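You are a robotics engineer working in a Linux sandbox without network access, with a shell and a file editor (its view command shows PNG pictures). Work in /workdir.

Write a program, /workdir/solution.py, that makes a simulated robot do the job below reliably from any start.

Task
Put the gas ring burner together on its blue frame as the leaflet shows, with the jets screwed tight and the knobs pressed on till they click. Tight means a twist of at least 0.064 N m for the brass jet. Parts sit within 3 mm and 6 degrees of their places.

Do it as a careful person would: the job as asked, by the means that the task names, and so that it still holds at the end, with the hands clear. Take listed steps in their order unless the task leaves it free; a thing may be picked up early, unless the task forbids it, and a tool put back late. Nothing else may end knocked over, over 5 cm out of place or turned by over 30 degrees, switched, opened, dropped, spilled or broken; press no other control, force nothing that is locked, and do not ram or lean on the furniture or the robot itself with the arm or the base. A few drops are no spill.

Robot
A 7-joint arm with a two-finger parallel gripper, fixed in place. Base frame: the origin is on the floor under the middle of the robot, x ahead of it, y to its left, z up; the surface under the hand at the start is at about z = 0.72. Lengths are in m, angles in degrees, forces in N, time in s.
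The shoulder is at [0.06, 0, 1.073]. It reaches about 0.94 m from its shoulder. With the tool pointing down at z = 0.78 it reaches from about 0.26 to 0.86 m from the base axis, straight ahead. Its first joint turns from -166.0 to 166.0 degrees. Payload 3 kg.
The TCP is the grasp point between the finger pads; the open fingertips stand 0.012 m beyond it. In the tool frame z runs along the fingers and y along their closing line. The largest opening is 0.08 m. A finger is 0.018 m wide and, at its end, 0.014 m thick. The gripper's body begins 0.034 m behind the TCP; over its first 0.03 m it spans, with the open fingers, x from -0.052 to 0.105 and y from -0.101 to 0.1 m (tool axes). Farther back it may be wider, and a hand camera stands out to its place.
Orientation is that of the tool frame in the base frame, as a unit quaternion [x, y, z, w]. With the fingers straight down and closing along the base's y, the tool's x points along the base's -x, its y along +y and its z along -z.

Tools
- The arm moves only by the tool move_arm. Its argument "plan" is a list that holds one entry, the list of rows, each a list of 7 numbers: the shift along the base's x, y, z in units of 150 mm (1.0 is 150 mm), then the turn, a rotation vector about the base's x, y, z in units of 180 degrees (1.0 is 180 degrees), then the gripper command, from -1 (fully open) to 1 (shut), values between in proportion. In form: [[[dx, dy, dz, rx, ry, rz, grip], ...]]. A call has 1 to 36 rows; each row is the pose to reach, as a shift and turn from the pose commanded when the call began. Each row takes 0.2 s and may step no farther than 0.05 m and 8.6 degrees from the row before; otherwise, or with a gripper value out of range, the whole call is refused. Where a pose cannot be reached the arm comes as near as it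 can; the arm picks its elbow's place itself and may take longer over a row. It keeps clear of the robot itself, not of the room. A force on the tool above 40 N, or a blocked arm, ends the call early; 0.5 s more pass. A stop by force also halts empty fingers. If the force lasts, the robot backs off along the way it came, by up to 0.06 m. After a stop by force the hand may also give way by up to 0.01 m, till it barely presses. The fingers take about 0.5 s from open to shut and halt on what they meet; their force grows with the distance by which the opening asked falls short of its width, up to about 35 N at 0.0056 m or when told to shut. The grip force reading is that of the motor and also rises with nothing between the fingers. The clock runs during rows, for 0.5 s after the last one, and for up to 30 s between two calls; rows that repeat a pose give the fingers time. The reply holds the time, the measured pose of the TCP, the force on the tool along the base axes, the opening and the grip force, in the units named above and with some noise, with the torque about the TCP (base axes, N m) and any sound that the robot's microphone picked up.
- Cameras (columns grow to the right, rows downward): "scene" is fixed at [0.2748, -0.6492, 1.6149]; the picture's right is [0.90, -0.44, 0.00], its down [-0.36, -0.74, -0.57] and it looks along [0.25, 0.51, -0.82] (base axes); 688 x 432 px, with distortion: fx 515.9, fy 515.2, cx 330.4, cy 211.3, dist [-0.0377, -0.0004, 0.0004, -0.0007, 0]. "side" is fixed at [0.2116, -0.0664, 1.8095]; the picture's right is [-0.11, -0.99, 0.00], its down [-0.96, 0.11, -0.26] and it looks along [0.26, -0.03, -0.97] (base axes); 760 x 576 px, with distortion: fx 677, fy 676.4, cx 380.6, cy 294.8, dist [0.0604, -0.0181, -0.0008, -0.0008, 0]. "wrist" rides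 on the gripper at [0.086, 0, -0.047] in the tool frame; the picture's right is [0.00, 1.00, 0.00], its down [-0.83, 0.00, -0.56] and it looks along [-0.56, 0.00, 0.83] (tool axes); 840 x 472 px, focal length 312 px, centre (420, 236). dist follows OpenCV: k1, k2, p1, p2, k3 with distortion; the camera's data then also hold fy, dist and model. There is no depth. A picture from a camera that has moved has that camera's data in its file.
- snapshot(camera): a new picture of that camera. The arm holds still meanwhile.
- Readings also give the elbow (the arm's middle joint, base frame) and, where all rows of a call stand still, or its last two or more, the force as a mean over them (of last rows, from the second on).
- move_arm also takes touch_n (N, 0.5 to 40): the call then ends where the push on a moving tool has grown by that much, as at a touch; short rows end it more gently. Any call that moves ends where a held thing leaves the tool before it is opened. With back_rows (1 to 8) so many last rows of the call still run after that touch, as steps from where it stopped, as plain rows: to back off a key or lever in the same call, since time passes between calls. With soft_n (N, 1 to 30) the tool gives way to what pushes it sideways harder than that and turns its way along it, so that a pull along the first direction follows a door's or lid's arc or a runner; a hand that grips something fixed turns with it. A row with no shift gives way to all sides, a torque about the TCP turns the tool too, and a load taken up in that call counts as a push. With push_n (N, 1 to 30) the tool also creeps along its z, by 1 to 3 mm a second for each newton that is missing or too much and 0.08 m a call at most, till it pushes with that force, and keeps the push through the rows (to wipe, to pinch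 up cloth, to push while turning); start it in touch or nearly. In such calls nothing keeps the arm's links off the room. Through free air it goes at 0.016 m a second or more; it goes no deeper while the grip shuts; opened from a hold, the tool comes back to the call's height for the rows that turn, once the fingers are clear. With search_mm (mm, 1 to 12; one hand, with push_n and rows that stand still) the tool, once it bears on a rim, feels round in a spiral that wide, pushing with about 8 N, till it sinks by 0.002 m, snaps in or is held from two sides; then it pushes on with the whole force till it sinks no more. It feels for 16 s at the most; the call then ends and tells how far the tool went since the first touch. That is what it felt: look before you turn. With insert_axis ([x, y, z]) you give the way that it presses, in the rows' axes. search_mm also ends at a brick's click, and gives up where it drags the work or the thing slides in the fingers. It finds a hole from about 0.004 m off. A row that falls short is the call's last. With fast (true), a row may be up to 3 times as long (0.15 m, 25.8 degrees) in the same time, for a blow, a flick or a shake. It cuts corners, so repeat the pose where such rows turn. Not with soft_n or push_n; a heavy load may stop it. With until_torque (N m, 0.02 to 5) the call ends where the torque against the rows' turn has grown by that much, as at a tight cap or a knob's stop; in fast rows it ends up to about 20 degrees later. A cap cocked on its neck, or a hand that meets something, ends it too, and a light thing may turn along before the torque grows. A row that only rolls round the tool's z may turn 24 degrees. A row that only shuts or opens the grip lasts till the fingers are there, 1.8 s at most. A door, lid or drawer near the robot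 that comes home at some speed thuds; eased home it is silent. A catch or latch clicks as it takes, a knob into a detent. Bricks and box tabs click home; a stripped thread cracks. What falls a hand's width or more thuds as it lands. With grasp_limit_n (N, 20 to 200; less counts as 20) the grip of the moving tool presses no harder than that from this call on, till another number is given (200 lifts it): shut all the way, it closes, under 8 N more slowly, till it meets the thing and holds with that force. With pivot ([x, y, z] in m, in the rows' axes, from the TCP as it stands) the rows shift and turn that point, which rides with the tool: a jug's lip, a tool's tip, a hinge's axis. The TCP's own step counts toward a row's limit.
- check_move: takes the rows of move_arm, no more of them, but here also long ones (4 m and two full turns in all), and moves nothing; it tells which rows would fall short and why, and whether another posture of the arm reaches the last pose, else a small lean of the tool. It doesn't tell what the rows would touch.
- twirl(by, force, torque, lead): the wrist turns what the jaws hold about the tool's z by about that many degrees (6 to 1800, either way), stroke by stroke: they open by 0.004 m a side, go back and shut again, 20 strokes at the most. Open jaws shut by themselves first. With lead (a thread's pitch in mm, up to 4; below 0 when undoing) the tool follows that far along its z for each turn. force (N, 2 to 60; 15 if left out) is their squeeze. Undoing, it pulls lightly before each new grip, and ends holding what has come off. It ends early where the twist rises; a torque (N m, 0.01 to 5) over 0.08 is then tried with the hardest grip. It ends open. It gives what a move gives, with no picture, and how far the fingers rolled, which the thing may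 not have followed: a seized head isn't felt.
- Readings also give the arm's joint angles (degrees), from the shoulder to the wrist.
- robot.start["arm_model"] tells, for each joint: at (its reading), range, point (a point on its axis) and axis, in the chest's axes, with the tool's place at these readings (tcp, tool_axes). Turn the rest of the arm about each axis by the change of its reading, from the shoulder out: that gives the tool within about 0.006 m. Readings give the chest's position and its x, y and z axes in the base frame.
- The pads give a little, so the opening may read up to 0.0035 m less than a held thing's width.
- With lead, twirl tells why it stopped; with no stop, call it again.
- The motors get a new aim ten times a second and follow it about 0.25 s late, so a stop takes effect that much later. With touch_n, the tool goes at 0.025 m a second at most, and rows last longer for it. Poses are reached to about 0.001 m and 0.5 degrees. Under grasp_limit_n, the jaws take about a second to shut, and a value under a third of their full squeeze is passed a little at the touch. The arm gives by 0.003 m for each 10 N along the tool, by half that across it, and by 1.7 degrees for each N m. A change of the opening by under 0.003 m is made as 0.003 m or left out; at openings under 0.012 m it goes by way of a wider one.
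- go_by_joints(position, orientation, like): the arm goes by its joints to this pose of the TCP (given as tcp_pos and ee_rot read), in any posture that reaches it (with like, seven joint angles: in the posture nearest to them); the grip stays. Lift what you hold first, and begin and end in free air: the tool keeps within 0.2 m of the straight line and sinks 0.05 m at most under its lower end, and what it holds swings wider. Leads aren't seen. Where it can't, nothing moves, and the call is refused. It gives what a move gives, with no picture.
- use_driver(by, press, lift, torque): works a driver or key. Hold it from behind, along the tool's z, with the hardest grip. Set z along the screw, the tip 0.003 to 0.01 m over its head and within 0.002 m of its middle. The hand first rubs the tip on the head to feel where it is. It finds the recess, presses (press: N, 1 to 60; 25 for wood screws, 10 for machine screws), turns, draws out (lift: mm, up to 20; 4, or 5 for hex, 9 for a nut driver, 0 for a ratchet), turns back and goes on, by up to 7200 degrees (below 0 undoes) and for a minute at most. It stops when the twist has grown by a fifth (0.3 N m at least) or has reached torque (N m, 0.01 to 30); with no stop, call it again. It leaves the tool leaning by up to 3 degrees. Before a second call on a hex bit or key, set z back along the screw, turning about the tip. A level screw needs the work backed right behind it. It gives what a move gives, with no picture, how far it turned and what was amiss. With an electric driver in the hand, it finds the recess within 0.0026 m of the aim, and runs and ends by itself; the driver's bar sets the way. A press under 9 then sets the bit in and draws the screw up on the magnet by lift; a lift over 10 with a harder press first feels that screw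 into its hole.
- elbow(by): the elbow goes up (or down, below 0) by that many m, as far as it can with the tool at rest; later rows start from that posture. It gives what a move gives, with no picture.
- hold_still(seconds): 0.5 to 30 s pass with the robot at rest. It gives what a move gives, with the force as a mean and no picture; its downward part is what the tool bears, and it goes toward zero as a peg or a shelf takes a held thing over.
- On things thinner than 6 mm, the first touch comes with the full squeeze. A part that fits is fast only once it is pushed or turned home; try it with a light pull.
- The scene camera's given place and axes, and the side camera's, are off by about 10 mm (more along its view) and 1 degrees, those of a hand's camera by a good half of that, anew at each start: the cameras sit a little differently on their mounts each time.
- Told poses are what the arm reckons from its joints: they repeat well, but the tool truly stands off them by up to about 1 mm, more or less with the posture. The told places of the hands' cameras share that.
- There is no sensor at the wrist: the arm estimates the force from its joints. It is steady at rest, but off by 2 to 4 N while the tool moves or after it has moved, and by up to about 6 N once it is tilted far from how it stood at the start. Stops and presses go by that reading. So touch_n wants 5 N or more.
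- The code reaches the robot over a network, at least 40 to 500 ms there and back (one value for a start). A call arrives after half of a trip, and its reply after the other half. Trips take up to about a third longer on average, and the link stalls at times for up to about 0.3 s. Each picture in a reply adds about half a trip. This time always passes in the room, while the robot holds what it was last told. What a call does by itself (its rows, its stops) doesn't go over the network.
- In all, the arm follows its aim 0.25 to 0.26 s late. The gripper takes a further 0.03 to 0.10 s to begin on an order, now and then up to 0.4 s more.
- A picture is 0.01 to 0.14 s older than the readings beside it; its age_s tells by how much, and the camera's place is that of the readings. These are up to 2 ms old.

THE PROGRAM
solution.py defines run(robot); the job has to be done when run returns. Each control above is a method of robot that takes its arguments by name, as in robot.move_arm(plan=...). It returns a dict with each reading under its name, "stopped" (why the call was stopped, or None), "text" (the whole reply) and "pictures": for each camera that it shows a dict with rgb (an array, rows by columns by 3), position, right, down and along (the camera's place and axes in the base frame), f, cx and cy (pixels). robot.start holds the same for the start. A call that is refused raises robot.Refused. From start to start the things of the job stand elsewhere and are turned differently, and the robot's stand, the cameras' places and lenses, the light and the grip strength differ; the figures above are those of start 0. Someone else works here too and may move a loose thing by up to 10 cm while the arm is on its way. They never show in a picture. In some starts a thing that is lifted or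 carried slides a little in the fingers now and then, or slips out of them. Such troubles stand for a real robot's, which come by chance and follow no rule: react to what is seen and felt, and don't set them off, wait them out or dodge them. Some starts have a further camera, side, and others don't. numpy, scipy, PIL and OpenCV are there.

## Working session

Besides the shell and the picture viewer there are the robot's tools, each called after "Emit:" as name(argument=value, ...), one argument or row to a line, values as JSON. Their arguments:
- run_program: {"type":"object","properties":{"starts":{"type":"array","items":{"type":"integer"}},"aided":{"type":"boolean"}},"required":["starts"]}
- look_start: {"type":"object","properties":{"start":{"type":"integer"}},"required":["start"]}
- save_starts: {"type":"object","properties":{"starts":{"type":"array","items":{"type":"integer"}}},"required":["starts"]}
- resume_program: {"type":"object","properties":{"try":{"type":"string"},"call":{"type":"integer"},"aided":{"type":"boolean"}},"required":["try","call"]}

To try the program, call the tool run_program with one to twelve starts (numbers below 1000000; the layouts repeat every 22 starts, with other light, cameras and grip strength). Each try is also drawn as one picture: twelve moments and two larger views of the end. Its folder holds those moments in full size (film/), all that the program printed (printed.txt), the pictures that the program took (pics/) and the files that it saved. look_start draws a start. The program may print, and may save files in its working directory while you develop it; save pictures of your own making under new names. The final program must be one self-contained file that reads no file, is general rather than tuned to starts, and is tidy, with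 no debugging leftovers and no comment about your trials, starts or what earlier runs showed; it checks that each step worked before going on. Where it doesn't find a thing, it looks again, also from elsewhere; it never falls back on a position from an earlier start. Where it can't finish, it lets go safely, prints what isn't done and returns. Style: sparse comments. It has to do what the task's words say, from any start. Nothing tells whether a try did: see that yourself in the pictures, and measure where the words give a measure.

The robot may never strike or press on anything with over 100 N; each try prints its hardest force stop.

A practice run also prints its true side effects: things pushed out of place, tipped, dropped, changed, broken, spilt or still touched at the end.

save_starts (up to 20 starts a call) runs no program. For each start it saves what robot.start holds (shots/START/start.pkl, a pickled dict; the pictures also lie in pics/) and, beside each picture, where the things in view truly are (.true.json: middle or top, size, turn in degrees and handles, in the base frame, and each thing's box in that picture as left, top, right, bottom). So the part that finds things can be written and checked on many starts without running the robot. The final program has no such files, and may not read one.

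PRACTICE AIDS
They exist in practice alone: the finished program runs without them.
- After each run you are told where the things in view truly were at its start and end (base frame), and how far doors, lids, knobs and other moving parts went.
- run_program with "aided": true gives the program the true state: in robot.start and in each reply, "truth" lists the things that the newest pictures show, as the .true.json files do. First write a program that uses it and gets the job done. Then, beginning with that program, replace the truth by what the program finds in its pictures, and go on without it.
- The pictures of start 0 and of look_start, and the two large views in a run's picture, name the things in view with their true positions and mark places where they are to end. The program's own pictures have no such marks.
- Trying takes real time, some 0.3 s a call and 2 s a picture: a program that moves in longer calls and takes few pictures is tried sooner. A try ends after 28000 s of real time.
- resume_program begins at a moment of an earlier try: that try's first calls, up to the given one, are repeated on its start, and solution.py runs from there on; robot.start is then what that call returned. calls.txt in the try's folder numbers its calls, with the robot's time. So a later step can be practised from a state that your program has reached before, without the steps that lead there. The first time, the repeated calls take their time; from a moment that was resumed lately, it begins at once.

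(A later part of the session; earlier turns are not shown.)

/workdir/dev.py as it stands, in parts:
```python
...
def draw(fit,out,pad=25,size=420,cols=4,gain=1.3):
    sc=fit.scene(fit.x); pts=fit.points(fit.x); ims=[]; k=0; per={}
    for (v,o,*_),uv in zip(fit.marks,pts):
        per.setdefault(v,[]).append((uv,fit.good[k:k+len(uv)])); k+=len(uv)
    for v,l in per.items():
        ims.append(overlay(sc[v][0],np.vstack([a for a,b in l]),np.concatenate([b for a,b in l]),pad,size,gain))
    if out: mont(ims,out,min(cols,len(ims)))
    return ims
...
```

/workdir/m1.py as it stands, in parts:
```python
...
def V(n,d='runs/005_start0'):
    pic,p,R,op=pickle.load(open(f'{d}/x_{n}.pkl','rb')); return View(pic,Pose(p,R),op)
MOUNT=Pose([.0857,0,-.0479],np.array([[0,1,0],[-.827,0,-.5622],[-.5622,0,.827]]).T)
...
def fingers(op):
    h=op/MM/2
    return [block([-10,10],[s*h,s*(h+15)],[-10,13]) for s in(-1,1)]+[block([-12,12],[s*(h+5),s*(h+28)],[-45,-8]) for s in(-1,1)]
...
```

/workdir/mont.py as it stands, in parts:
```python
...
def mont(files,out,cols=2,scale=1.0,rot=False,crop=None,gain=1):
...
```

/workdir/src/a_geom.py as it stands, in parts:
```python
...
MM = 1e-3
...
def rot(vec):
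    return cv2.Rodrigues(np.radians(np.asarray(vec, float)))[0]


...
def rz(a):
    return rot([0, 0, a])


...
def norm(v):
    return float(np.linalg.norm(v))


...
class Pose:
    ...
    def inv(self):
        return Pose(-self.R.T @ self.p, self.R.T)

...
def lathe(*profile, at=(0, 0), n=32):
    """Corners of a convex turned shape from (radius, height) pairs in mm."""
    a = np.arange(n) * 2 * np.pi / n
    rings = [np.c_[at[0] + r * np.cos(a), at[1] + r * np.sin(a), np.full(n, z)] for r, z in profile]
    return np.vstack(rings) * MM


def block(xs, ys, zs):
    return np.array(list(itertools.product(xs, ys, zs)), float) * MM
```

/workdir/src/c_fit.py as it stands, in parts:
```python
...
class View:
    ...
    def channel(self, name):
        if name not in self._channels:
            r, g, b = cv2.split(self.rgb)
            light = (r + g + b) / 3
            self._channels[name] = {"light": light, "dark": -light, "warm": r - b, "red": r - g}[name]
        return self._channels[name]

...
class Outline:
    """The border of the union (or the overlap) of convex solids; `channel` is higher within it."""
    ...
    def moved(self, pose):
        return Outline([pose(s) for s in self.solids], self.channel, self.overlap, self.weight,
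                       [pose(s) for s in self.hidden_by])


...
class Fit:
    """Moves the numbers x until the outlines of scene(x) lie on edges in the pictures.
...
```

View /workdir/v/a.png

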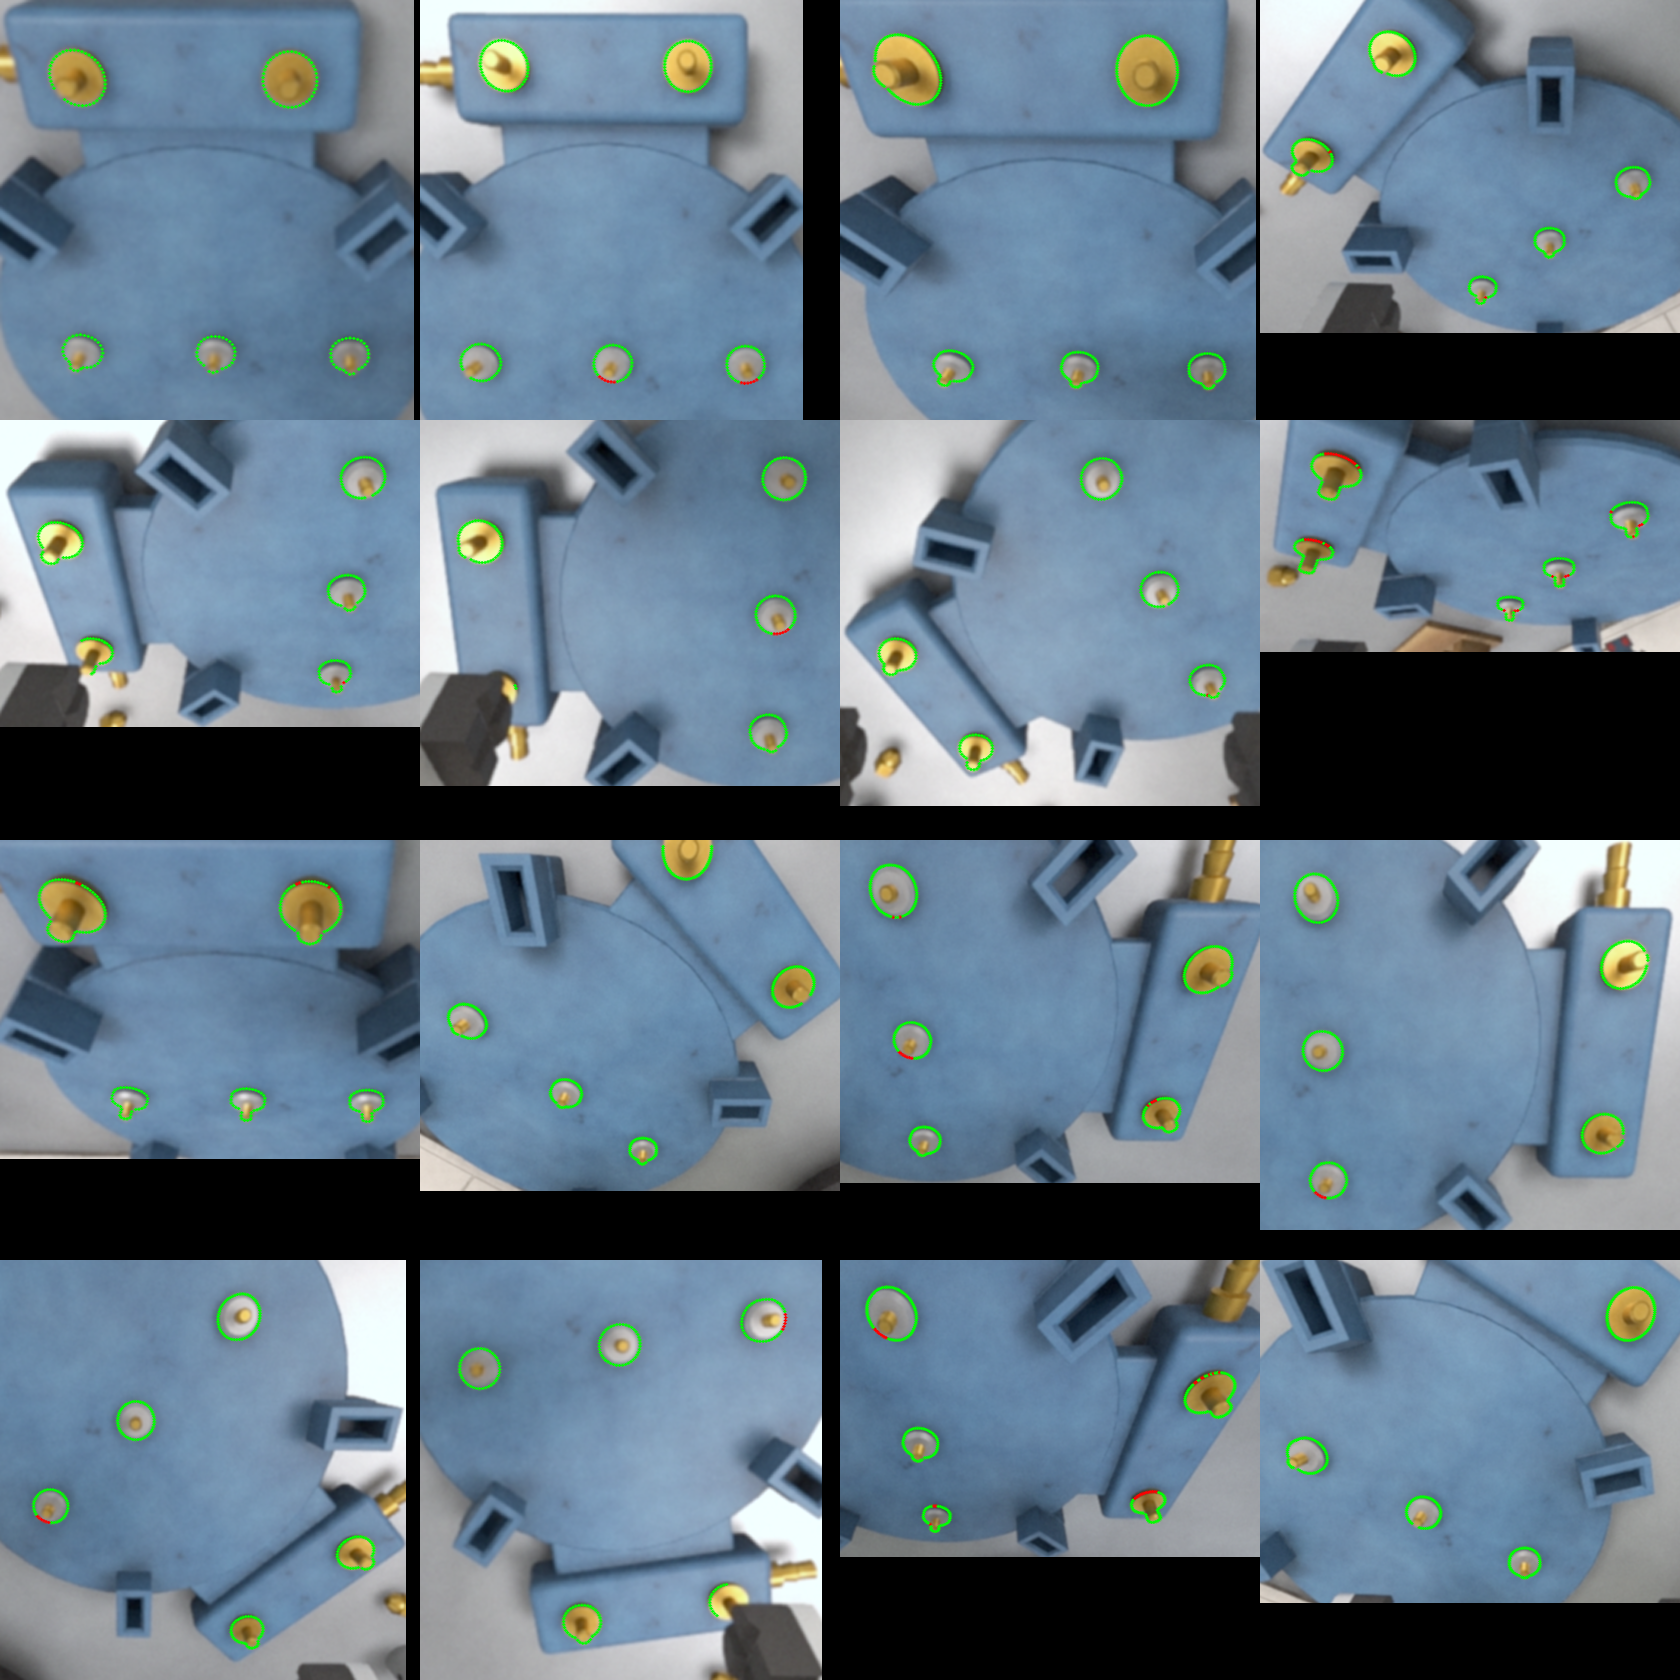

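```bash
cd /workdir; cat > m2.py <<'E'
from m1 import *
COR=Pose([0.0003,0.002,-0.004],rot([-0.0703,-0.5041,-0.5087])); FR=Pose([.65,-.1813,.72],rz(-.08))
def tri(obs,frame=FR,d='runs/005_start0'):
    A=np.zeros((3,3));b=np.zeros(3)
    for n,uv in obs.items():
        v=V(n,d);c=v.told*COR;r=c.R@np.r_[(np.array(uv)-v.centre)/v.focal,1];r/=norm(r);Q=np.eye(3)-np.outer(r,r);A+=Q;b+=Q@c.p
    return np.round(frame.inv()(np.linalg.solve(A,b))/MM,1)
def onz(n,uv,z,frame=FR):
    v=V(n);c=v.told*COR;r=c.R@np.r_[(np.array(uv)-v.centre)/v.focal,1];return np.round(frame.inv()(c.p+r*(.72+z*MM-c.p[2])/r[2])/MM,1)
if __name__=='__main__':
  print('sock',tri({'F02':(483,195),'F03':(421,183),'F04':(366,206),'F05':(368,183),'F07':(400,214)}))
  print('corner',tri({'F02':(519,193),'F03':(440,152),'F04':(355,179)}))
  for uv in [(519,193),(504,166),(446,200),(466,225)]: print(onz('F02',uv,55))
  print('plate',onz('F01',(500,270),22),onz('F01',(231,270),22),onz('F01',(364,143),22))
  print('block',onz('F01',(261,62),31),onz('F01',(451,62),31),onz('F01',(268,130),31),onz('F01',(226,97),15))
  R=lambda u,v:(839-u,471-v)
  print('table FL',onz('room00',R(198,346),0),'corner',onz('room00',R(597,267),0),onz('room10',R(401,245),0),'front',onz('room00',R(148,470),0))
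  print('sill',tri({'room00':R(486,194),'room01':R(374,212),'room10':R(308,196),'room11':R(161,243)}),tri({'room00':R(486,209),'room01':R(374,228),'room10':R(308,212),'room11':R(163,263)}))
  print('leaf TL',tri({'room10':R(580,173),'room11':R(486,217),'room01':R(699,260),'room20':R(281,142),'room21':R(222,211)}))
  print('leaf BL',tri({'room10':R(539,353),'room11':R(421,441),'room20':R(326,314)}))
  print('leaf TR',tri({'room20':R(479,132),'room21':R(489,175)}),'BR',tri({'room20':R(518,253),'room21':R(547,336),'rack0':R(266,282)}))
  print('leaf2 BL',tri({'room20':R(598,221),'room21':R(628,276),'rack0':R(310,68)}),'TL',tri({'room20':R(556,137),'room21':R(579,156)}))
  print('rack',[onz('rack0',R(*uv),6) for uv in[(352,318),(467,322),(461,154)]])
  print('sup',tri({'rack0':R(361,222),'rack1':R(358,196)}),tri({'rack0':R(472,225),'rack1':R(440,230)}))
  print('rack2',[onz('rack0',R(*uv),6) for uv in[(346,126),(385,126)]],'bowl',onz('rack0',R(481,60),25),'nuts',onz('rack0',R(521,112),10),onz('rack0',R(456,108),10))
E
python3 m2.py; cd runs/005_start0;  python3 ../../mont.py x_rack[0123].png x_jet[012].png x_slv0.png --crop 260 100 580 340 -s 1.7 -c 3 -g 1.5 -o /workdir/v/a.png
```

```text
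sock [-71.1  71.3  40.7]
corner [-75.1  87.8  41.4]
[-81.2  82.8  55. ]
[-93.1  74.6  55. ]
[-77.6  52.1  55. ]
[-64.9  61.8  55. ]
plate [-10.9  99.9  22. ] [ -9.3 -99.7  22. ] [-100.4    3.    22. ]
block [-146.9  -56.1   31. ] [-147.1   58.9   31. ] [-107.7  -56.3   31. ] [-129.8  -89.7   15. ]
table FL [-411.2  606.4    0. ] corner [388.2 609.4   0. ] [371.  608.9   0. ] front [-408.8  418.3    0. ]
sill [ 51.6 580.8 206.6] [ 48.6 577.8 179.8]
leaf TL [303.3 208.  242.4]
leaf BL [119.8 207.4   6.3]
leaf TR [ 317.1 -231.7  233.8] BR [ 119.8 -211.3    5.6]
leaf2 BL [ 160.  -550.8   -7.4] TL [ 567.3 -868.7  160.7]
rack [array([  54. , -185.2,    6. ]), array([ -24. , -183.2,    6. ]), array([ -31.8, -350.9,    6. ])]
sup [  38.8 -203.2   83.3] [ -17.1 -206.1   87.1]
rack2 [array([  86.2, -391.8,    6. ]), array([  45.4, -392.8,    6. ])] bowl [ -63.5 -494.4   25. ] nuts [-101.2 -414.9   10. ] [ -30.8 -420.4   10. ]
```

View /workdir/v/a.png

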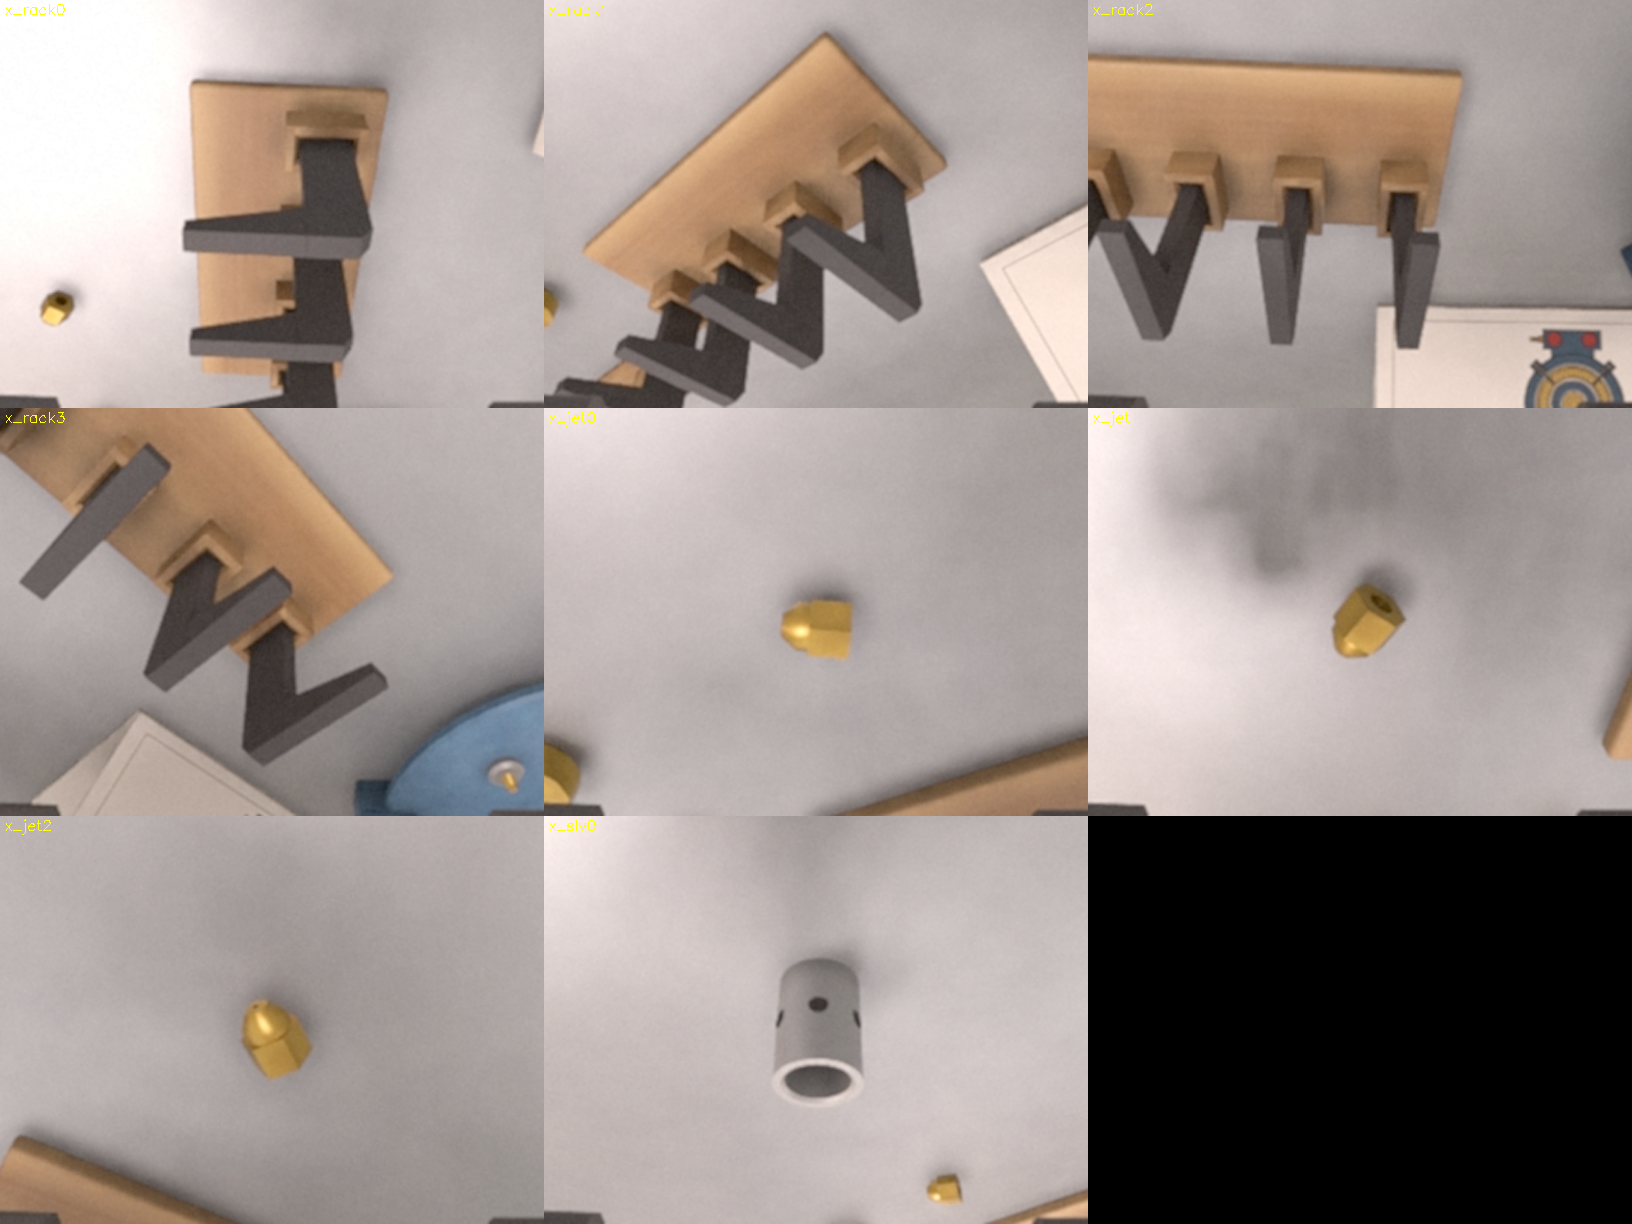

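```bash
cd /workdir; cat > m3.py <<'E'
from m1 import *
import time
views=[V(f'F{i:02d}') for i in range(16)]
gv=[V(f'G{g}') for g in(-1,-.4,.2,.6,1)]+[V('jet1'),V('knob1'),V('ring3')]
for mode in (0,1,2):
    D=dict(sy=63,sr=8.8,sz=26.4,sz0=23,ur=2.6,uz=36,kx=-129,ky=36,cr=9,cz0=33,cz=34.5,tr=3.3,tz=46,oc=100.7,oz=41,ol=10.5,ow=4.5,oL=15,oW=9,oZ=41,pr=100,pz=22,px=8.7,pt=7.5,pz0=-6,pz1=12)
    def scene(x):
        d=dict(zip(D,x[9:])); fr=Pose([x[6],x[7],.72],rz(x[8])); cor=Pose(x[:3],rot(x[3:6]))
        O=[Outline([lathe((d['sr'],d['sz0']),(d['sr'],d['sz']),at=(0,y*d['sy'])),lathe((d['ur'],d['sz']),(d['ur'],d['uz']),at=(0,y*d['sy']),n=16)],'warm').moved(fr) for y in(-1,0,1)]
        O+=[Outline([lathe((d['cr'],d['cz0']),(d['cr'],d['cz']),at=(d['kx'],y*d['ky'])),lathe((d['tr'],d['cz']),(d['tr'],d['tz']),at=(d['kx'],y*d['ky']),n=16)],'warm').moved(fr) for y in(-1,1)]
        for a in (45,135,225,315):
            P=fr*Pose(R=rz(a))
            O+=[Outline([block([d['oc']-d['ol'],d['oc']+d['ol']],[-d['ow'],d['ow']],[d['oz']])],'dark').moved(P)]
            O+=[Outline([block([d['oc']-d['oL'],d['oc']+d['oL']],[-d['oW'],d['oW']],[d['oZ']])],'light',weight=.3).moved(P)]
        def base(v):
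            if mode==0: return v.told
            if mode==1: return v.hand*MOUNT
            return Pose(v.hand.p+v.told.R@MOUNT.R.T@MOUNT.p,v.told.R)
        out=[(v,base(v)*cor,O,[v.hand(s) for s in fingers(v.opening)]) for v in views]
        for v in gv:
            h=v.opening/MM/2
            out.append((v,MOUNT*cor,[Outline([block([-d['px'],d['px']],[-h-d['pt'],h+d['pt']],[d['pz0'],d['pz1']])],'dark',hidden_by=[block([-14,14],[-h-1,h+1],[-10,16])] if h>1 else [])],[]))
        return out
    t=time.time()
    f=Fit(scene,[0.0003,0.002,-0.004,-0.0703,-0.5041,-0.5087,.65,-.1813,0]+list(D.values()),[.01]*3+[2]*3+[.01,.01,3]+[3]*len(D),(6,4,3,2,2,2))
    print(mode,f.x[:9],dict(zip(D,np.round(f.x[9:],2).tolist())),f.share,f.error,np.sqrt(np.diag(f.cov))[:9],time.time()-t)
    if mode==0: mont(draw(f,None)[8:],'v/a.png',4)
    x0=f.x; full=scene(x0); r=[]
    for k in range(16):
        v,cam,O,cov=full[k]
        g=Fit(lambda x:[(v,Pose(cam.p+x[:3],rot(x[3:])@cam.R),O,cov)],np.zeros(6),[.002]*3+[1e-3]*3,(2,2))
        r.append(g.x[:3]*1e3)
    r=np.array(r);print(r.T.round(2),r.std(0))
E
time python3 m3.py
```

```text
0 [ 0.0004  0.002  -0.002  -0.0431 -0.5311 -0.6345  0.6497 -0.1809  0.0371] {'sy': 62.46, 'sr': 8.76, 'sz': 26.29, 'sz0': 23.24, 'ur': 2.54, 'uz': 35.44, 'kx': -127.8, 'ky': 35.71, 'cr': 9.02, 'cz0': 33.23, 'cz': 34.43, 'tr': 3.33, 'tz': 45.5, 'oc': 99.07, 'oz': 41.9, 'ol': 10.25, 'ow': 4.27, 'oL': 15.23, 'oW': 9.34, 'oZ': 43.07, 'pr': 100.0, 'pz': 22.0, 'px': 9.54, 'pt': 8.14, 'pz0': -4.79, 'pz1': 11.63} 0.7827009816927567 0.40027909573757825 [0.0001 0.0001 0.0002 0.0186 0.0238 0.0462 0.0001 0.0001 0.052 ] 1.934438705444336
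[[ 0.66  0.2  -0.13  0.08 -0.03 -0.01  0.11 -0.12  0.3   0.04 -0.13  0.06 -0.14  0.02 -0.03  0.06]
 [ 0.    0.11 -0.01 -0.24 -0.1   0.11 -0.08 -0.31 -0.3  -0.01 -0.2  -0.01  0.07 -0.1   0.07 -0.03]
 [-0.42 -0.35 -0.11 -0.3  -0.36  0.1  -0.44 -0.42 -0.19  0.24  0.23 -0.2   0.04  0.13 -0.02  0.15]] [0.195  0.1307 0.2372]
1 [ 0.0004  0.0018 -0.0017 -0.03   -0.5413 -0.6301  0.6493 -0.1803 -0.0124] {'sy': 62.39, 'sr': 8.74, 'sz': 25.99, 'sz0': 22.89, 'ur': 2.56, 'uz': 35.15, 'kx': -127.69, 'ky': 35.65, 'cr': 9.02, 'cz0': 32.98, 'cz': 34.17, 'tr': 3.32, 'tz': 45.28, 'oc': 99.0, 'oz': 41.57, 'ol': 10.22, 'ow': 4.27, 'oL': 15.2, 'oW': 9.32, 'oZ': 42.73, 'pr': 100.0, 'pz': 22.0, 'px': 9.53, 'pt': 8.14, 'pz0': -4.39, 'pz1': 12.02} 0.7860608734009704 0.41045198825930285 [0.0001 0.0001 0.0002 0.0185 0.0243 0.0468 0.0001 0.0001 0.0527] 1.805851936340332
[[ 0.67  0.15 -0.08  0.03  0.05 -0.02  0.05 -0.1   0.39  0.01  0.06 -0.04 -0.39 -0.33  0.03  0.02]
 [ 0.05 -0.05  0.06 -0.07 -0.04  0.07  0.14 -0.03 -0.32 -0.18 -0.   -0.09 -0.14 -0.15  0.03 -0.01]
 [-0.55 -0.23 -0.04 -0.23 -0.23  0.05 -0.36 -0.06 -0.08  0.01  0.08  0.09  0.06  0.05  0.    0.1 ]] [0.2365 0.1102 0.1805]
2 [ 0.0003  0.0016 -0.0022 -0.0794 -0.5152 -0.6166  0.6494 -0.1805  0.0213] {'sy': 62.56, 'sr': 8.78, 'sz': 25.95, 'sz0': 22.91, 'ur': 2.56, 'uz': 35.18, 'kx': -128.08, 'ky': 35.77, 'cr': 9.04, 'cz0': 32.88, 'cz': 34.07, 'tr': 3.35, 'tz': 45.18, 'oc': 99.26, 'oz': 41.57, 'ol': 10.27, 'ow': 4.28, 'oL': 15.26, 'oW': 9.35, 'oZ': 42.73, 'pr': 100.0, 'pz': 22.0, 'px': 9.62, 'pt': 8.35, 'pz0': -4.53, 'pz1': 11.82} 0.7842894969108561 0.3978250631966009 [0.0001 0.0001 0.0002 0.0184 0.0255 0.0471 0.0001 0.0001 0.0534] 1.8590142726898193
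[[ 0.57  0.17 -0.08  0.19  0.03  0.03 -0.08 -0.21  0.3   0.08  0.    0.09 -0.18 -0.25 -0.   -0.01]
 [ 0.2   0.06  0.03 -0.1  -0.14  0.14  0.08 -0.13 -0.3  -0.18 -0.06 -0.02 -0.1  -0.11  0.04 -0.01]
 [-0.43 -0.21 -0.03 -0.25 -0.26 -0.04 -0.39 -0.14 -0.06  0.05  0.06  0.08  0.09  0.07 -0.01  0.06]] [0.1977 0.1236 0.1658]
real	0m7.014s
user	0m9.053s
sys	0m0.160s
```

View /workdir/v/a.png

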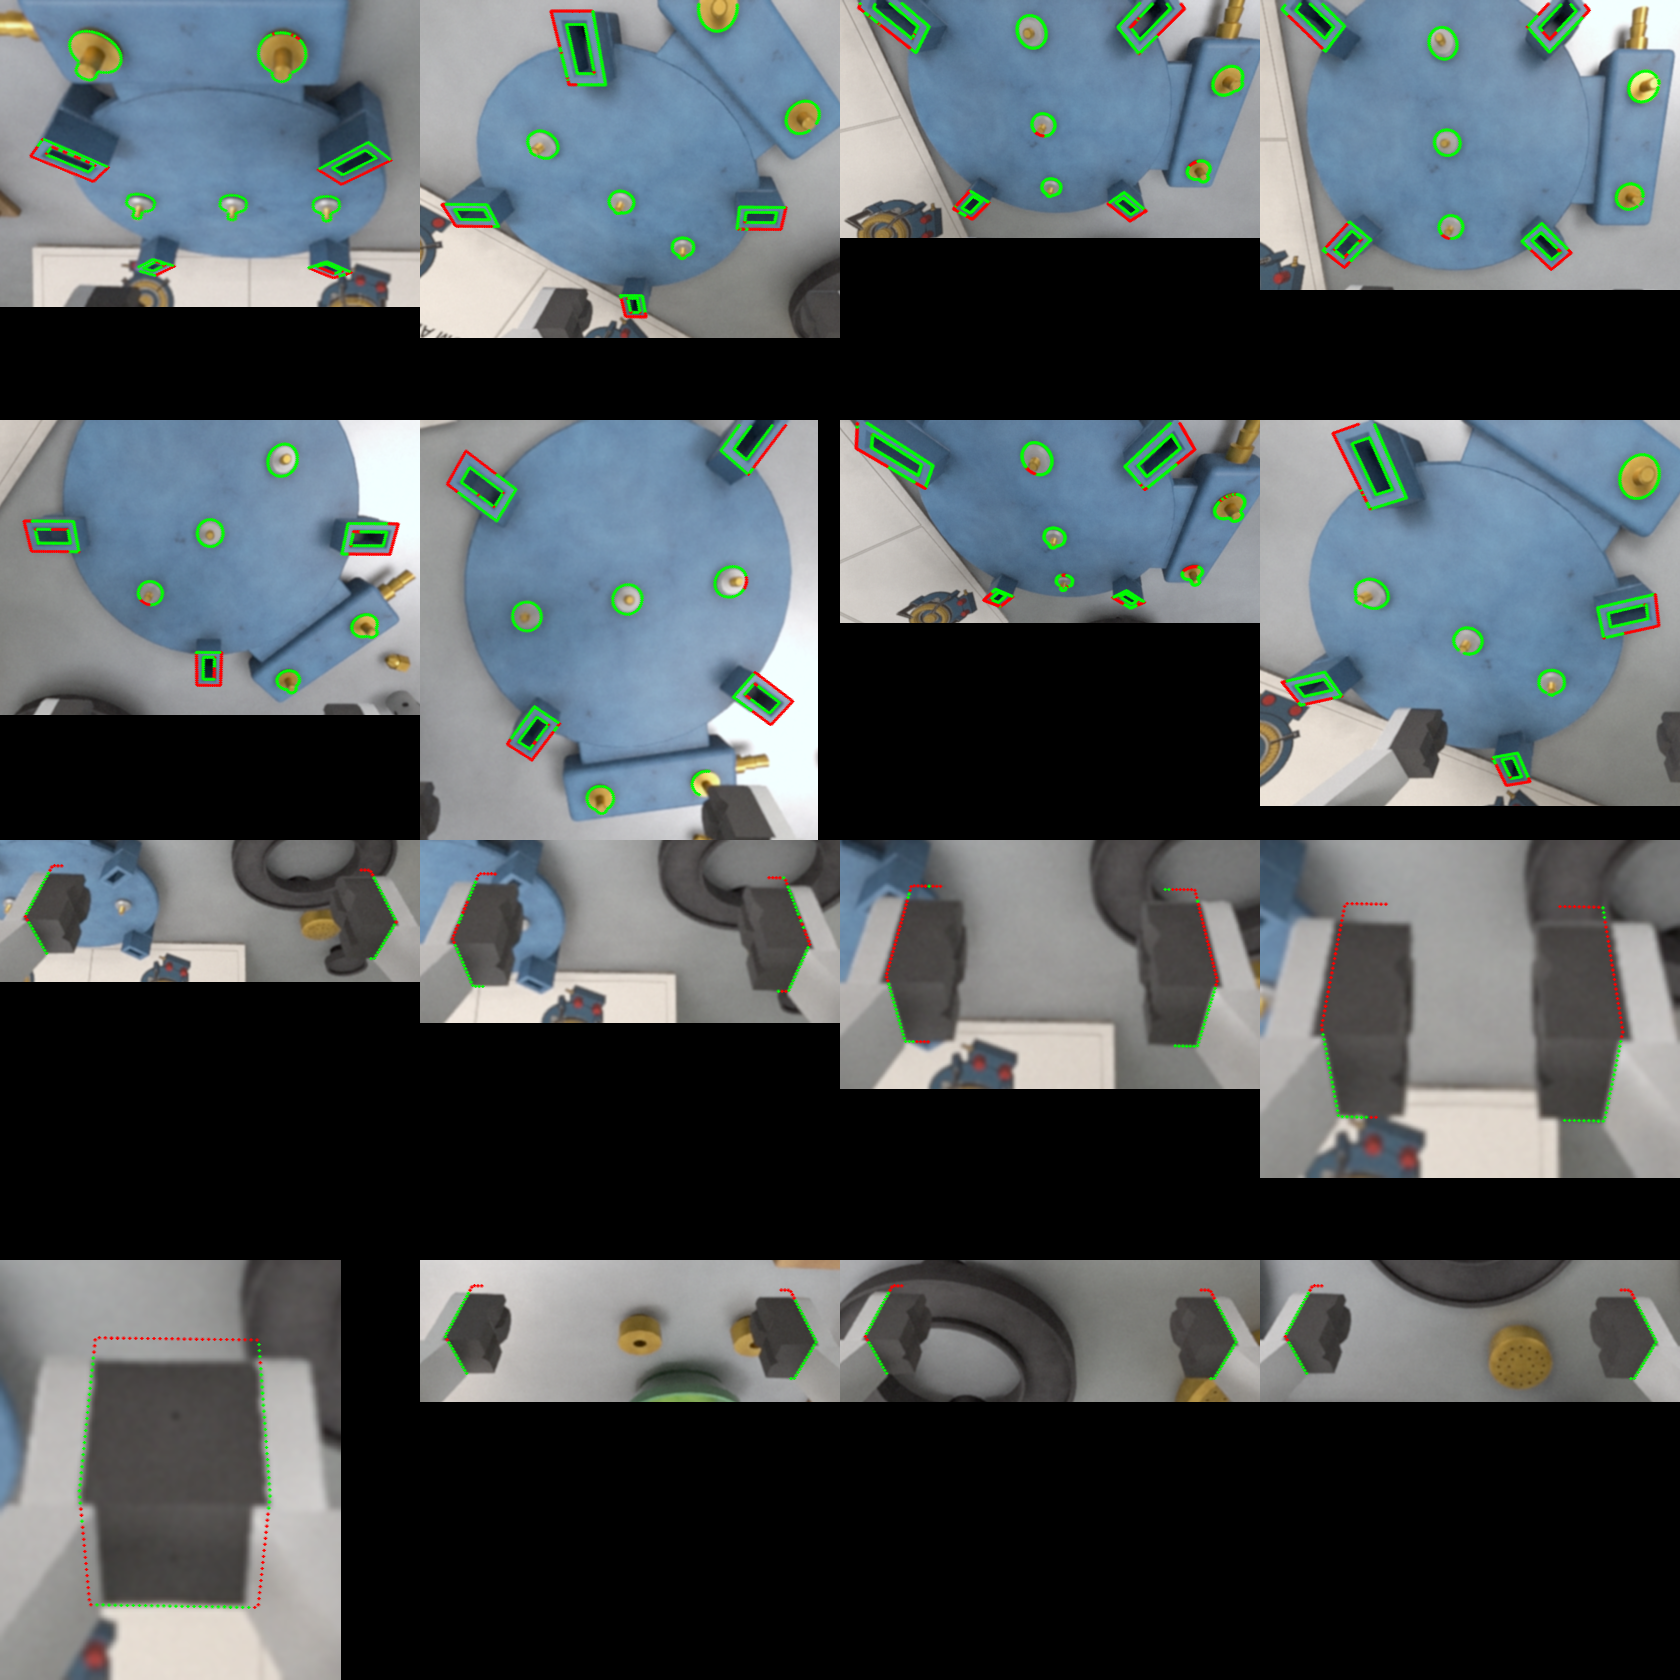

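```bash
cd /workdir; cat > m4.py <<'E'
from m1 import *
import time
def base(v): return Pose(v.hand.p+v.told.R@MOUNT.R.T@MOUNT.p,v.told.R)
views=[V(f'F{i:02d}') for i in range(16)]+[V(n) for n in ('ring3','ring1','rack3')]+[V(n,'runs/003_start0') for n in('f0','f1','f2','a','j0','j1','p0')]
gv=[V(f'G{g}') for g in(-1,-.4,.2,.6,1)]+[V('jet1'),V('knob1'),V('ring3')]
if __name__=='__main__':
    D=dict(sy=62.4,sr=8.8,sz=26.4,sz0=23,ur=2.6,uz=36,kx=-128,ky=35.7,cr=9,cz0=33,cz=34.5,tr=3.3,tz=46,oc=99,oz=41.6,ol=10.3,ow=4.3,oL=15.2,oW=9.3,oZ=42.7,px=8.8,px1=8.8,pxb=-8.8,a=8.3,b=8.7,c=7,c2=7,pz0=-5.5,pz1=10)
    def scene(x):
        d=dict(zip(D,x[9:])); fr=Pose([x[6],x[7],.72],rz(x[8])); cor=Pose(x[:3],rot(x[3:6]))
        O=[Outline([lathe((d['sr'],d['sz0']),(d['sr'],d['sz']),at=(0,y*d['sy'])),lathe((d['ur'],d['sz']),(d['ur'],d['uz']),at=(0,y*d['sy']),n=16)],'warm').moved(fr) for y in(-1,0,1)]
        O+=[Outline([lathe((d['cr'],d['cz0']),(d['cr'],d['cz']),at=(d['kx'],y*d['ky'])),lathe((d['tr'],d['cz']),(d['tr'],d['tz']),at=(d['kx'],y*d['ky']),n=16)],'warm').moved(fr) for y in(-1,1)]
        for a in (45,135,225,315):
            P=fr*Pose(R=rz(a))
            O+=[Outline([block([d['oc']-d['ol'],d['oc']+d['ol']],[-d['ow'],d['ow']],[d['oz']])],'dark').moved(P)]
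            O+=[Outline([block([d['oc']-d['oL'],d['oc']+d['oL']],[-d['oW'],d['oW']],[d['oZ']])],'light',weight=.3).moved(P)]
        out=[(v,base(v)*cor,O,[v.hand(s) for s in fingers(v.opening)]) for v in views]
        for v in gv:
            h=v.opening/MM/2
            side=np.array([[d['px1'],s*(h+d['a']),d['pz1']] for s in(-1,1)]+[[d['px'],s*(h+d['b']),d['pz0']] for s in(-1,1)])*MM
            rear=np.array([[d['pxb'],s*(h+d['c2']),d['pz0']] for s in(-1,1)]+[[d['px'],s*(h+d['c']),d['pz0']] for s in(-1,1)])*MM
            hid=[block([-14,14],[-h+1,h-1],[-10,16])] if h>1 else []
            hid+=[block([8.8],[-60,60],[-5.4,-5.6])]
            out.append((v,MOUNT*cor,[Outline([side,rear],'dark',hidden_by=hid)],[]))
        return out
    f=Fit(scene,[0.0003,0.0016,-0.0022,-0.08,-0.515,-0.617,.6494,-.1805,0]+list(D.values()),[.01]*3+[2]*3+[.01,.01,3]+[3]*len(D),(6,6,4,3,2,2,2))
    print(f.x[:9].tolist(),dict(zip(D,np.round(f.x[9:],2).tolist())),f.share,f.error,np.sqrt(np.diag(f.cov)))
    mont(draw(f,None)[-12:],'v/a.png',4)
E
time python3 m4.py
```

```text
[0.0003758864052970016, 0.0015664934364590902, -0.0038447366150299663, -0.08787251987970007, -0.5117638374007006, -0.5610469392939186, 0.6497149263366506, -0.1809071295430009, -0.048786364050757335] {'sy': 63.06, 'sr': 8.78, 'sz': 26.35, 'sz0': 22.79, 'ur': 2.66, 'uz': 35.34, 'kx': -129.16, 'ky': 36.06, 'cr': 9.12, 'cz0': 33.14, 'cz': 34.16, 'tr': 3.37, 'tz': 45.42, 'oc': 100.06, 'oz': 41.79, 'ol': 10.33, 'ow': 4.3, 'oL': 15.39, 'oW': 9.43, 'oZ': 42.92, 'px': 9.09, 'px1': 8.83, 'pxb': -7.65, 'a': 9.34, 'b': 9.36, 'c': 7.99, 'c2': 7.93, 'pz0': -6.33, 'pz1': 9.14} 0.7812377338741332 0.4429218063402424 [0.     0.0001 0.0001 0.0133 0.0097 0.0095 0.     0.     0.0124 0.0327 0.0288 0.1066 0.0951 0.0725 0.142  0.0386 0.0251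 0.0261 0.1097 0.0988 0.0568 0.1224 0.0334 0.071  0.0258 0.0178 0.0501 0.0373 0.0856 0.3612 0.3456
 0.2356 0.17   0.1815 0.1043 0.1045 0.1312 0.2844]
real	0m4.232s
user	0m5.076s
sys	0m0.179s
```

View /workdir/v/a.png

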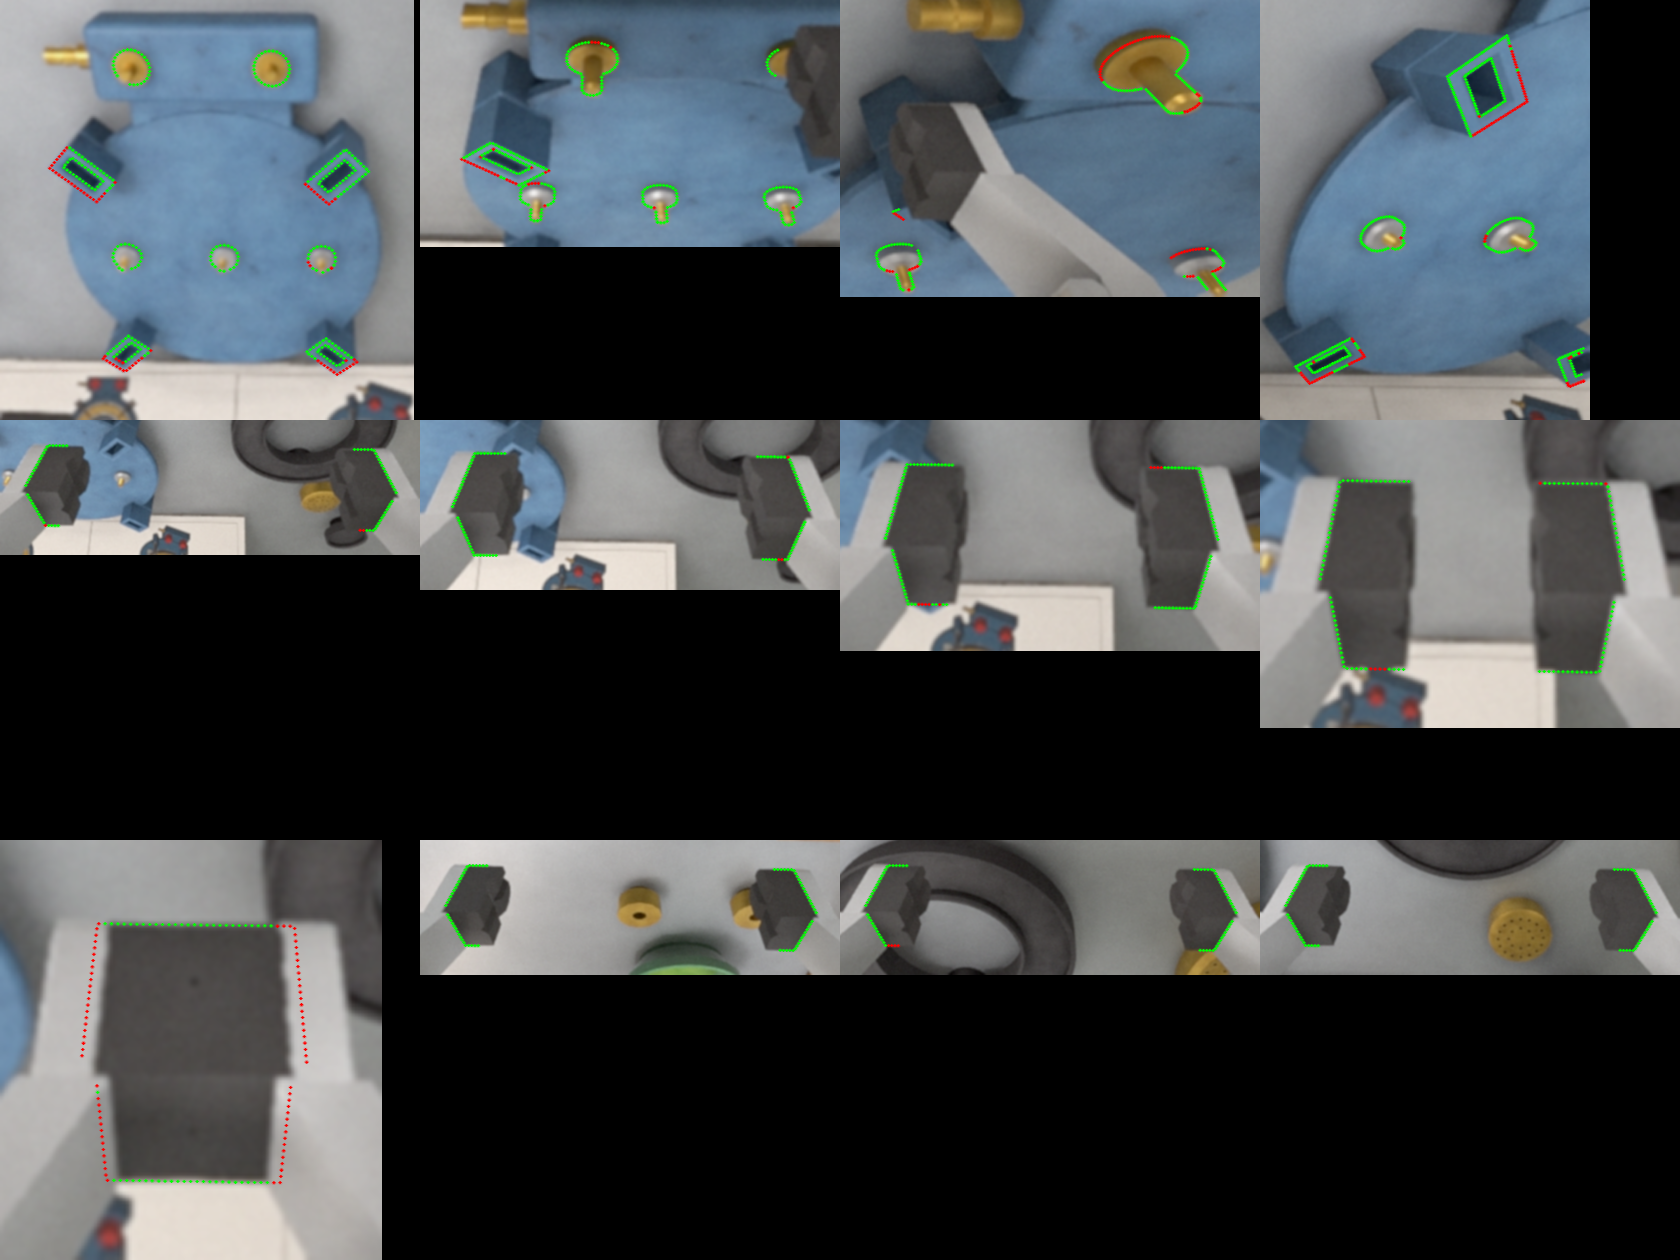

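```bash
cd /workdir; cat > m5.py <<'E'
from m4 import *
COR=Pose([0.000376,0.001566,-0.003845],rot([-0.0879,-0.5118,-0.561]))
def fitpart(name,vs,D,build,x0,tilt=None,sp=None):
    def scene(x):
        d=dict(zip(D,x[3:])); P=Pose([x[0],x[1],.72],rz(x[2]))
        if tilt: P=P*tilt
        O=[o.moved(P) for o in build(d)]
        return [(v,base(v)*COR,O,[v.hand(s) for s in fingers(v.opening)]) for v in vs]
    f=Fit(scene,list(x0)+list(D.values()),[.005,.005,5]+[3]*len(D),(8,6,4,3,2,2,2))
    sd=np.sqrt(np.diag(f.cov))
    print(name,f.x[:3],' '.join(f'{k}={a:.2f}({b:.2f})' for k,a,b in zip(D,f.x[3:],sd[3:])),round(f.share,2),round(f.error,2))
    return draw(f,None,pad=12)
R3='runs/003_start0'
ims=[]
ims+=fitpart('ring',[V(f'ring{i}') for i in range(4)]+[V('r0',R3),V('k0',R3)],dict(ro=80,ri=46,zb=9,zt=24,rb=16,bx=63,r1=77,r2=49),lambda d:[
  Outline([lathe((d['ro'],d['zb']),(d['ro'],d['zt']),n=64)]+[lathe((d['rb'],0),(d['rb'],d['zb']),at=(s*d['bx'],0)) for s in(-1,1)],'dark'),
  Outline([lathe((d['ri'],d['zb']),n=64),lathe((d['ri'],d['zt']),n=64)],'light',overlap=True,hidden_by=[lathe((d['rb'],0),(d['rb'],d['zb']),at=(s*d['bx'],0)) for s in(-1,1)]),
  Outline([lathe((d['r1'],d['zt']),n=64)],'dark',weight=.2),Outline([lathe((d['r2'],d['zt']),n=64)],'light',weight=.2)],(.579,.082,1))[:4]
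ims+=fitpart('head',[V('head0'),V('head1'),V('sc0'),V('h0',R3),V('F02'),V('F01')],dict(ro=28,zb=10,zt=24,rb=16,r1=25),lambda d:[
  Outline([lathe((d['ro'],d['zb']),(d['ro'],d['zt'])),lathe((d['rb'],0),(d['rb'],d['zb']))],'dark'),Outline([lathe((d['r1'],d['zt']))],'dark',weight=.2)],(.789,.17,0))[:3]
ims+=fitpart('sc',[V('sc0'),V('c0',R3),V('ring3'),V('ring1'),V('F01'),V('F02')],dict(ro=24,z1=14,zt=17,r1=21),lambda d:[
  Outline([lathe((d['ro'],0),(d['ro'],d['z1']),(d['r1'],d['zt']))],'warm')],(.713,.121,0))[:2]
ims+=fitpart('lc',[V('lc0'),V('lc1'),V('C0',R3),V('ring3')],dict(ro=76,z1=14,zt=17,r1=73,ri=50,zi=14),lambda d:[
  Outline([lathe((d['ro'],0),(d['ro'],d['z1']),(d['r1'],d['zt']),n=64)],'warm'),Outline([lathe((d['ri'],0),n=64),lathe((d['ri'],d['zi']),n=64),lathe((d['ri']+3,17),n=64)],'cool',overlap=True)],(.623,.314,0))[:3]
ims+=fitpart('knob',[V('knob0'),V('knob1'),V('k0',R3),V('ring1')],dict(ro=15.5,zt=22),lambda d:[Outline([lathe((d['ro'],0),(d['ro'],d['zt']))],'red')],(.456,.145,0))[:2]
ims+=fitpart('slv',[V('slv0'),V('slv1'),V('rack0')],dict(ro=12.5,ri=9.5,zt=36),lambda d:[Outline([lathe((d['ro'],d['zt']))],'light'),Outline([lathe((d['ri'],d['zt']))],'dark')],(.409,-.386,0))[:2]
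ims+=fitpart('jet',[V(f'jet{i}') for i in range(3)],dict(r=8.08,h=10,r1=6.3,r2=5.3,z2=13.5,r3=2.5,z3=17),lambda d:[Outline([lathe((d['r'],0),(d['r'],d['h']),n=6)@rz(30).T,lathe((d['r1'],d['h']),(d['r2'],d['z2']),(d['r3'],d['z3']),n=16)],'warm')],(.544,-.485,-120),Pose([-.0085,0,.007],ry(90)))
def sup(d):
    side=lambda pts:np.array([[x,y,z] for x,z in pts for y in(-d['w'],d['w'])])*MM
    return [Outline([side([(d['a'],30),(d['b'],30),(d['a'],d['top']),(d['b'],d['top']-d['c']),(d['b']-d['c'],d['top'])]),side([(d['tip'],d['top']),(d['tip'],d['top']-d['t1']),(d['a'],d['top']-d['t2']),(d['a'],d['top'])])],'dark',hidden_by=[block([0,35],[-9,9],[0,31])])]
ims+=fitpart('sup',[V(f'rack{i}') for i in range(4)]+[V('p1',R3),V('p0',R3)],dict(w=4,a=8,b=28,top=88,c=1,tip=-28,t1=7,t2=14),sup,(.661,-.383,-2))[:5]
mont(ims[:12],'v/a.png',4);mont(ims[12:],'v/b.png',4)
E
sed -i 's/"warm": r - b,/"warm": r - b, "cool": b - r,/' src/c_fit.py; python3 m5.py
```

```text
ring [0.5796 0.0808 0.5929] ro=80.14(0.04) ri=46.05(0.05) zb=9.07(0.08) zt=23.83(0.06) rb=16.76(0.48) bx=62.80(0.54) r1=80.20(0.08) r2=48.13(0.09) 0.75 0.4
head [0.7895 0.1687 0.6773] ro=28.14(0.05) zb=14.21(0.13) zt=23.95(0.09) rb=16.14(0.14) r1=28.19(0.10) 0.79 0.38
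sc [ 0.7136  0.1199 -1.4698] ro=23.74(0.08) z1=15.24(0.18) zt=16.49(0.89) r1=21.71(1.67) 0.87 0.57
lc [ 0.6239  0.3133 -1.3624] ro=76.33(0.07) z1=13.15(0.14) zt=15.83(0.91) r1=73.30(1.30) ri=51.20(0.05) zi=13.74(0.23) 0.87 0.52
knob [0.4558 0.1449 2.5133] ro=15.17(0.06) zt=21.01(0.14) 0.68 0.61
slv [ 0.4086 -0.3862  0.8918] ro=12.38(0.09) ri=9.19(0.07) zt=35.50(0.09) 0.84 0.59
jet [   0.5433   -0.4857 -123.3017] r=7.69(0.08) h=9.97(0.53) r1=6.46(0.46) r2=5.70(0.37) z2=13.14(0.63) r3=2.64(0.33) z3=16.80(0.24) 0.98 0.44
sup [ 0.6608 -0.3833 -2.4358] w=3.75(0.09) a=8.30(1.65) b=27.44(1.64) top=87.81(0.17) c=3.86(0.40) tip=-27.83(1.64) t1=5.47(0.35) t2=15.29(0.49) 0.75 0.43
```

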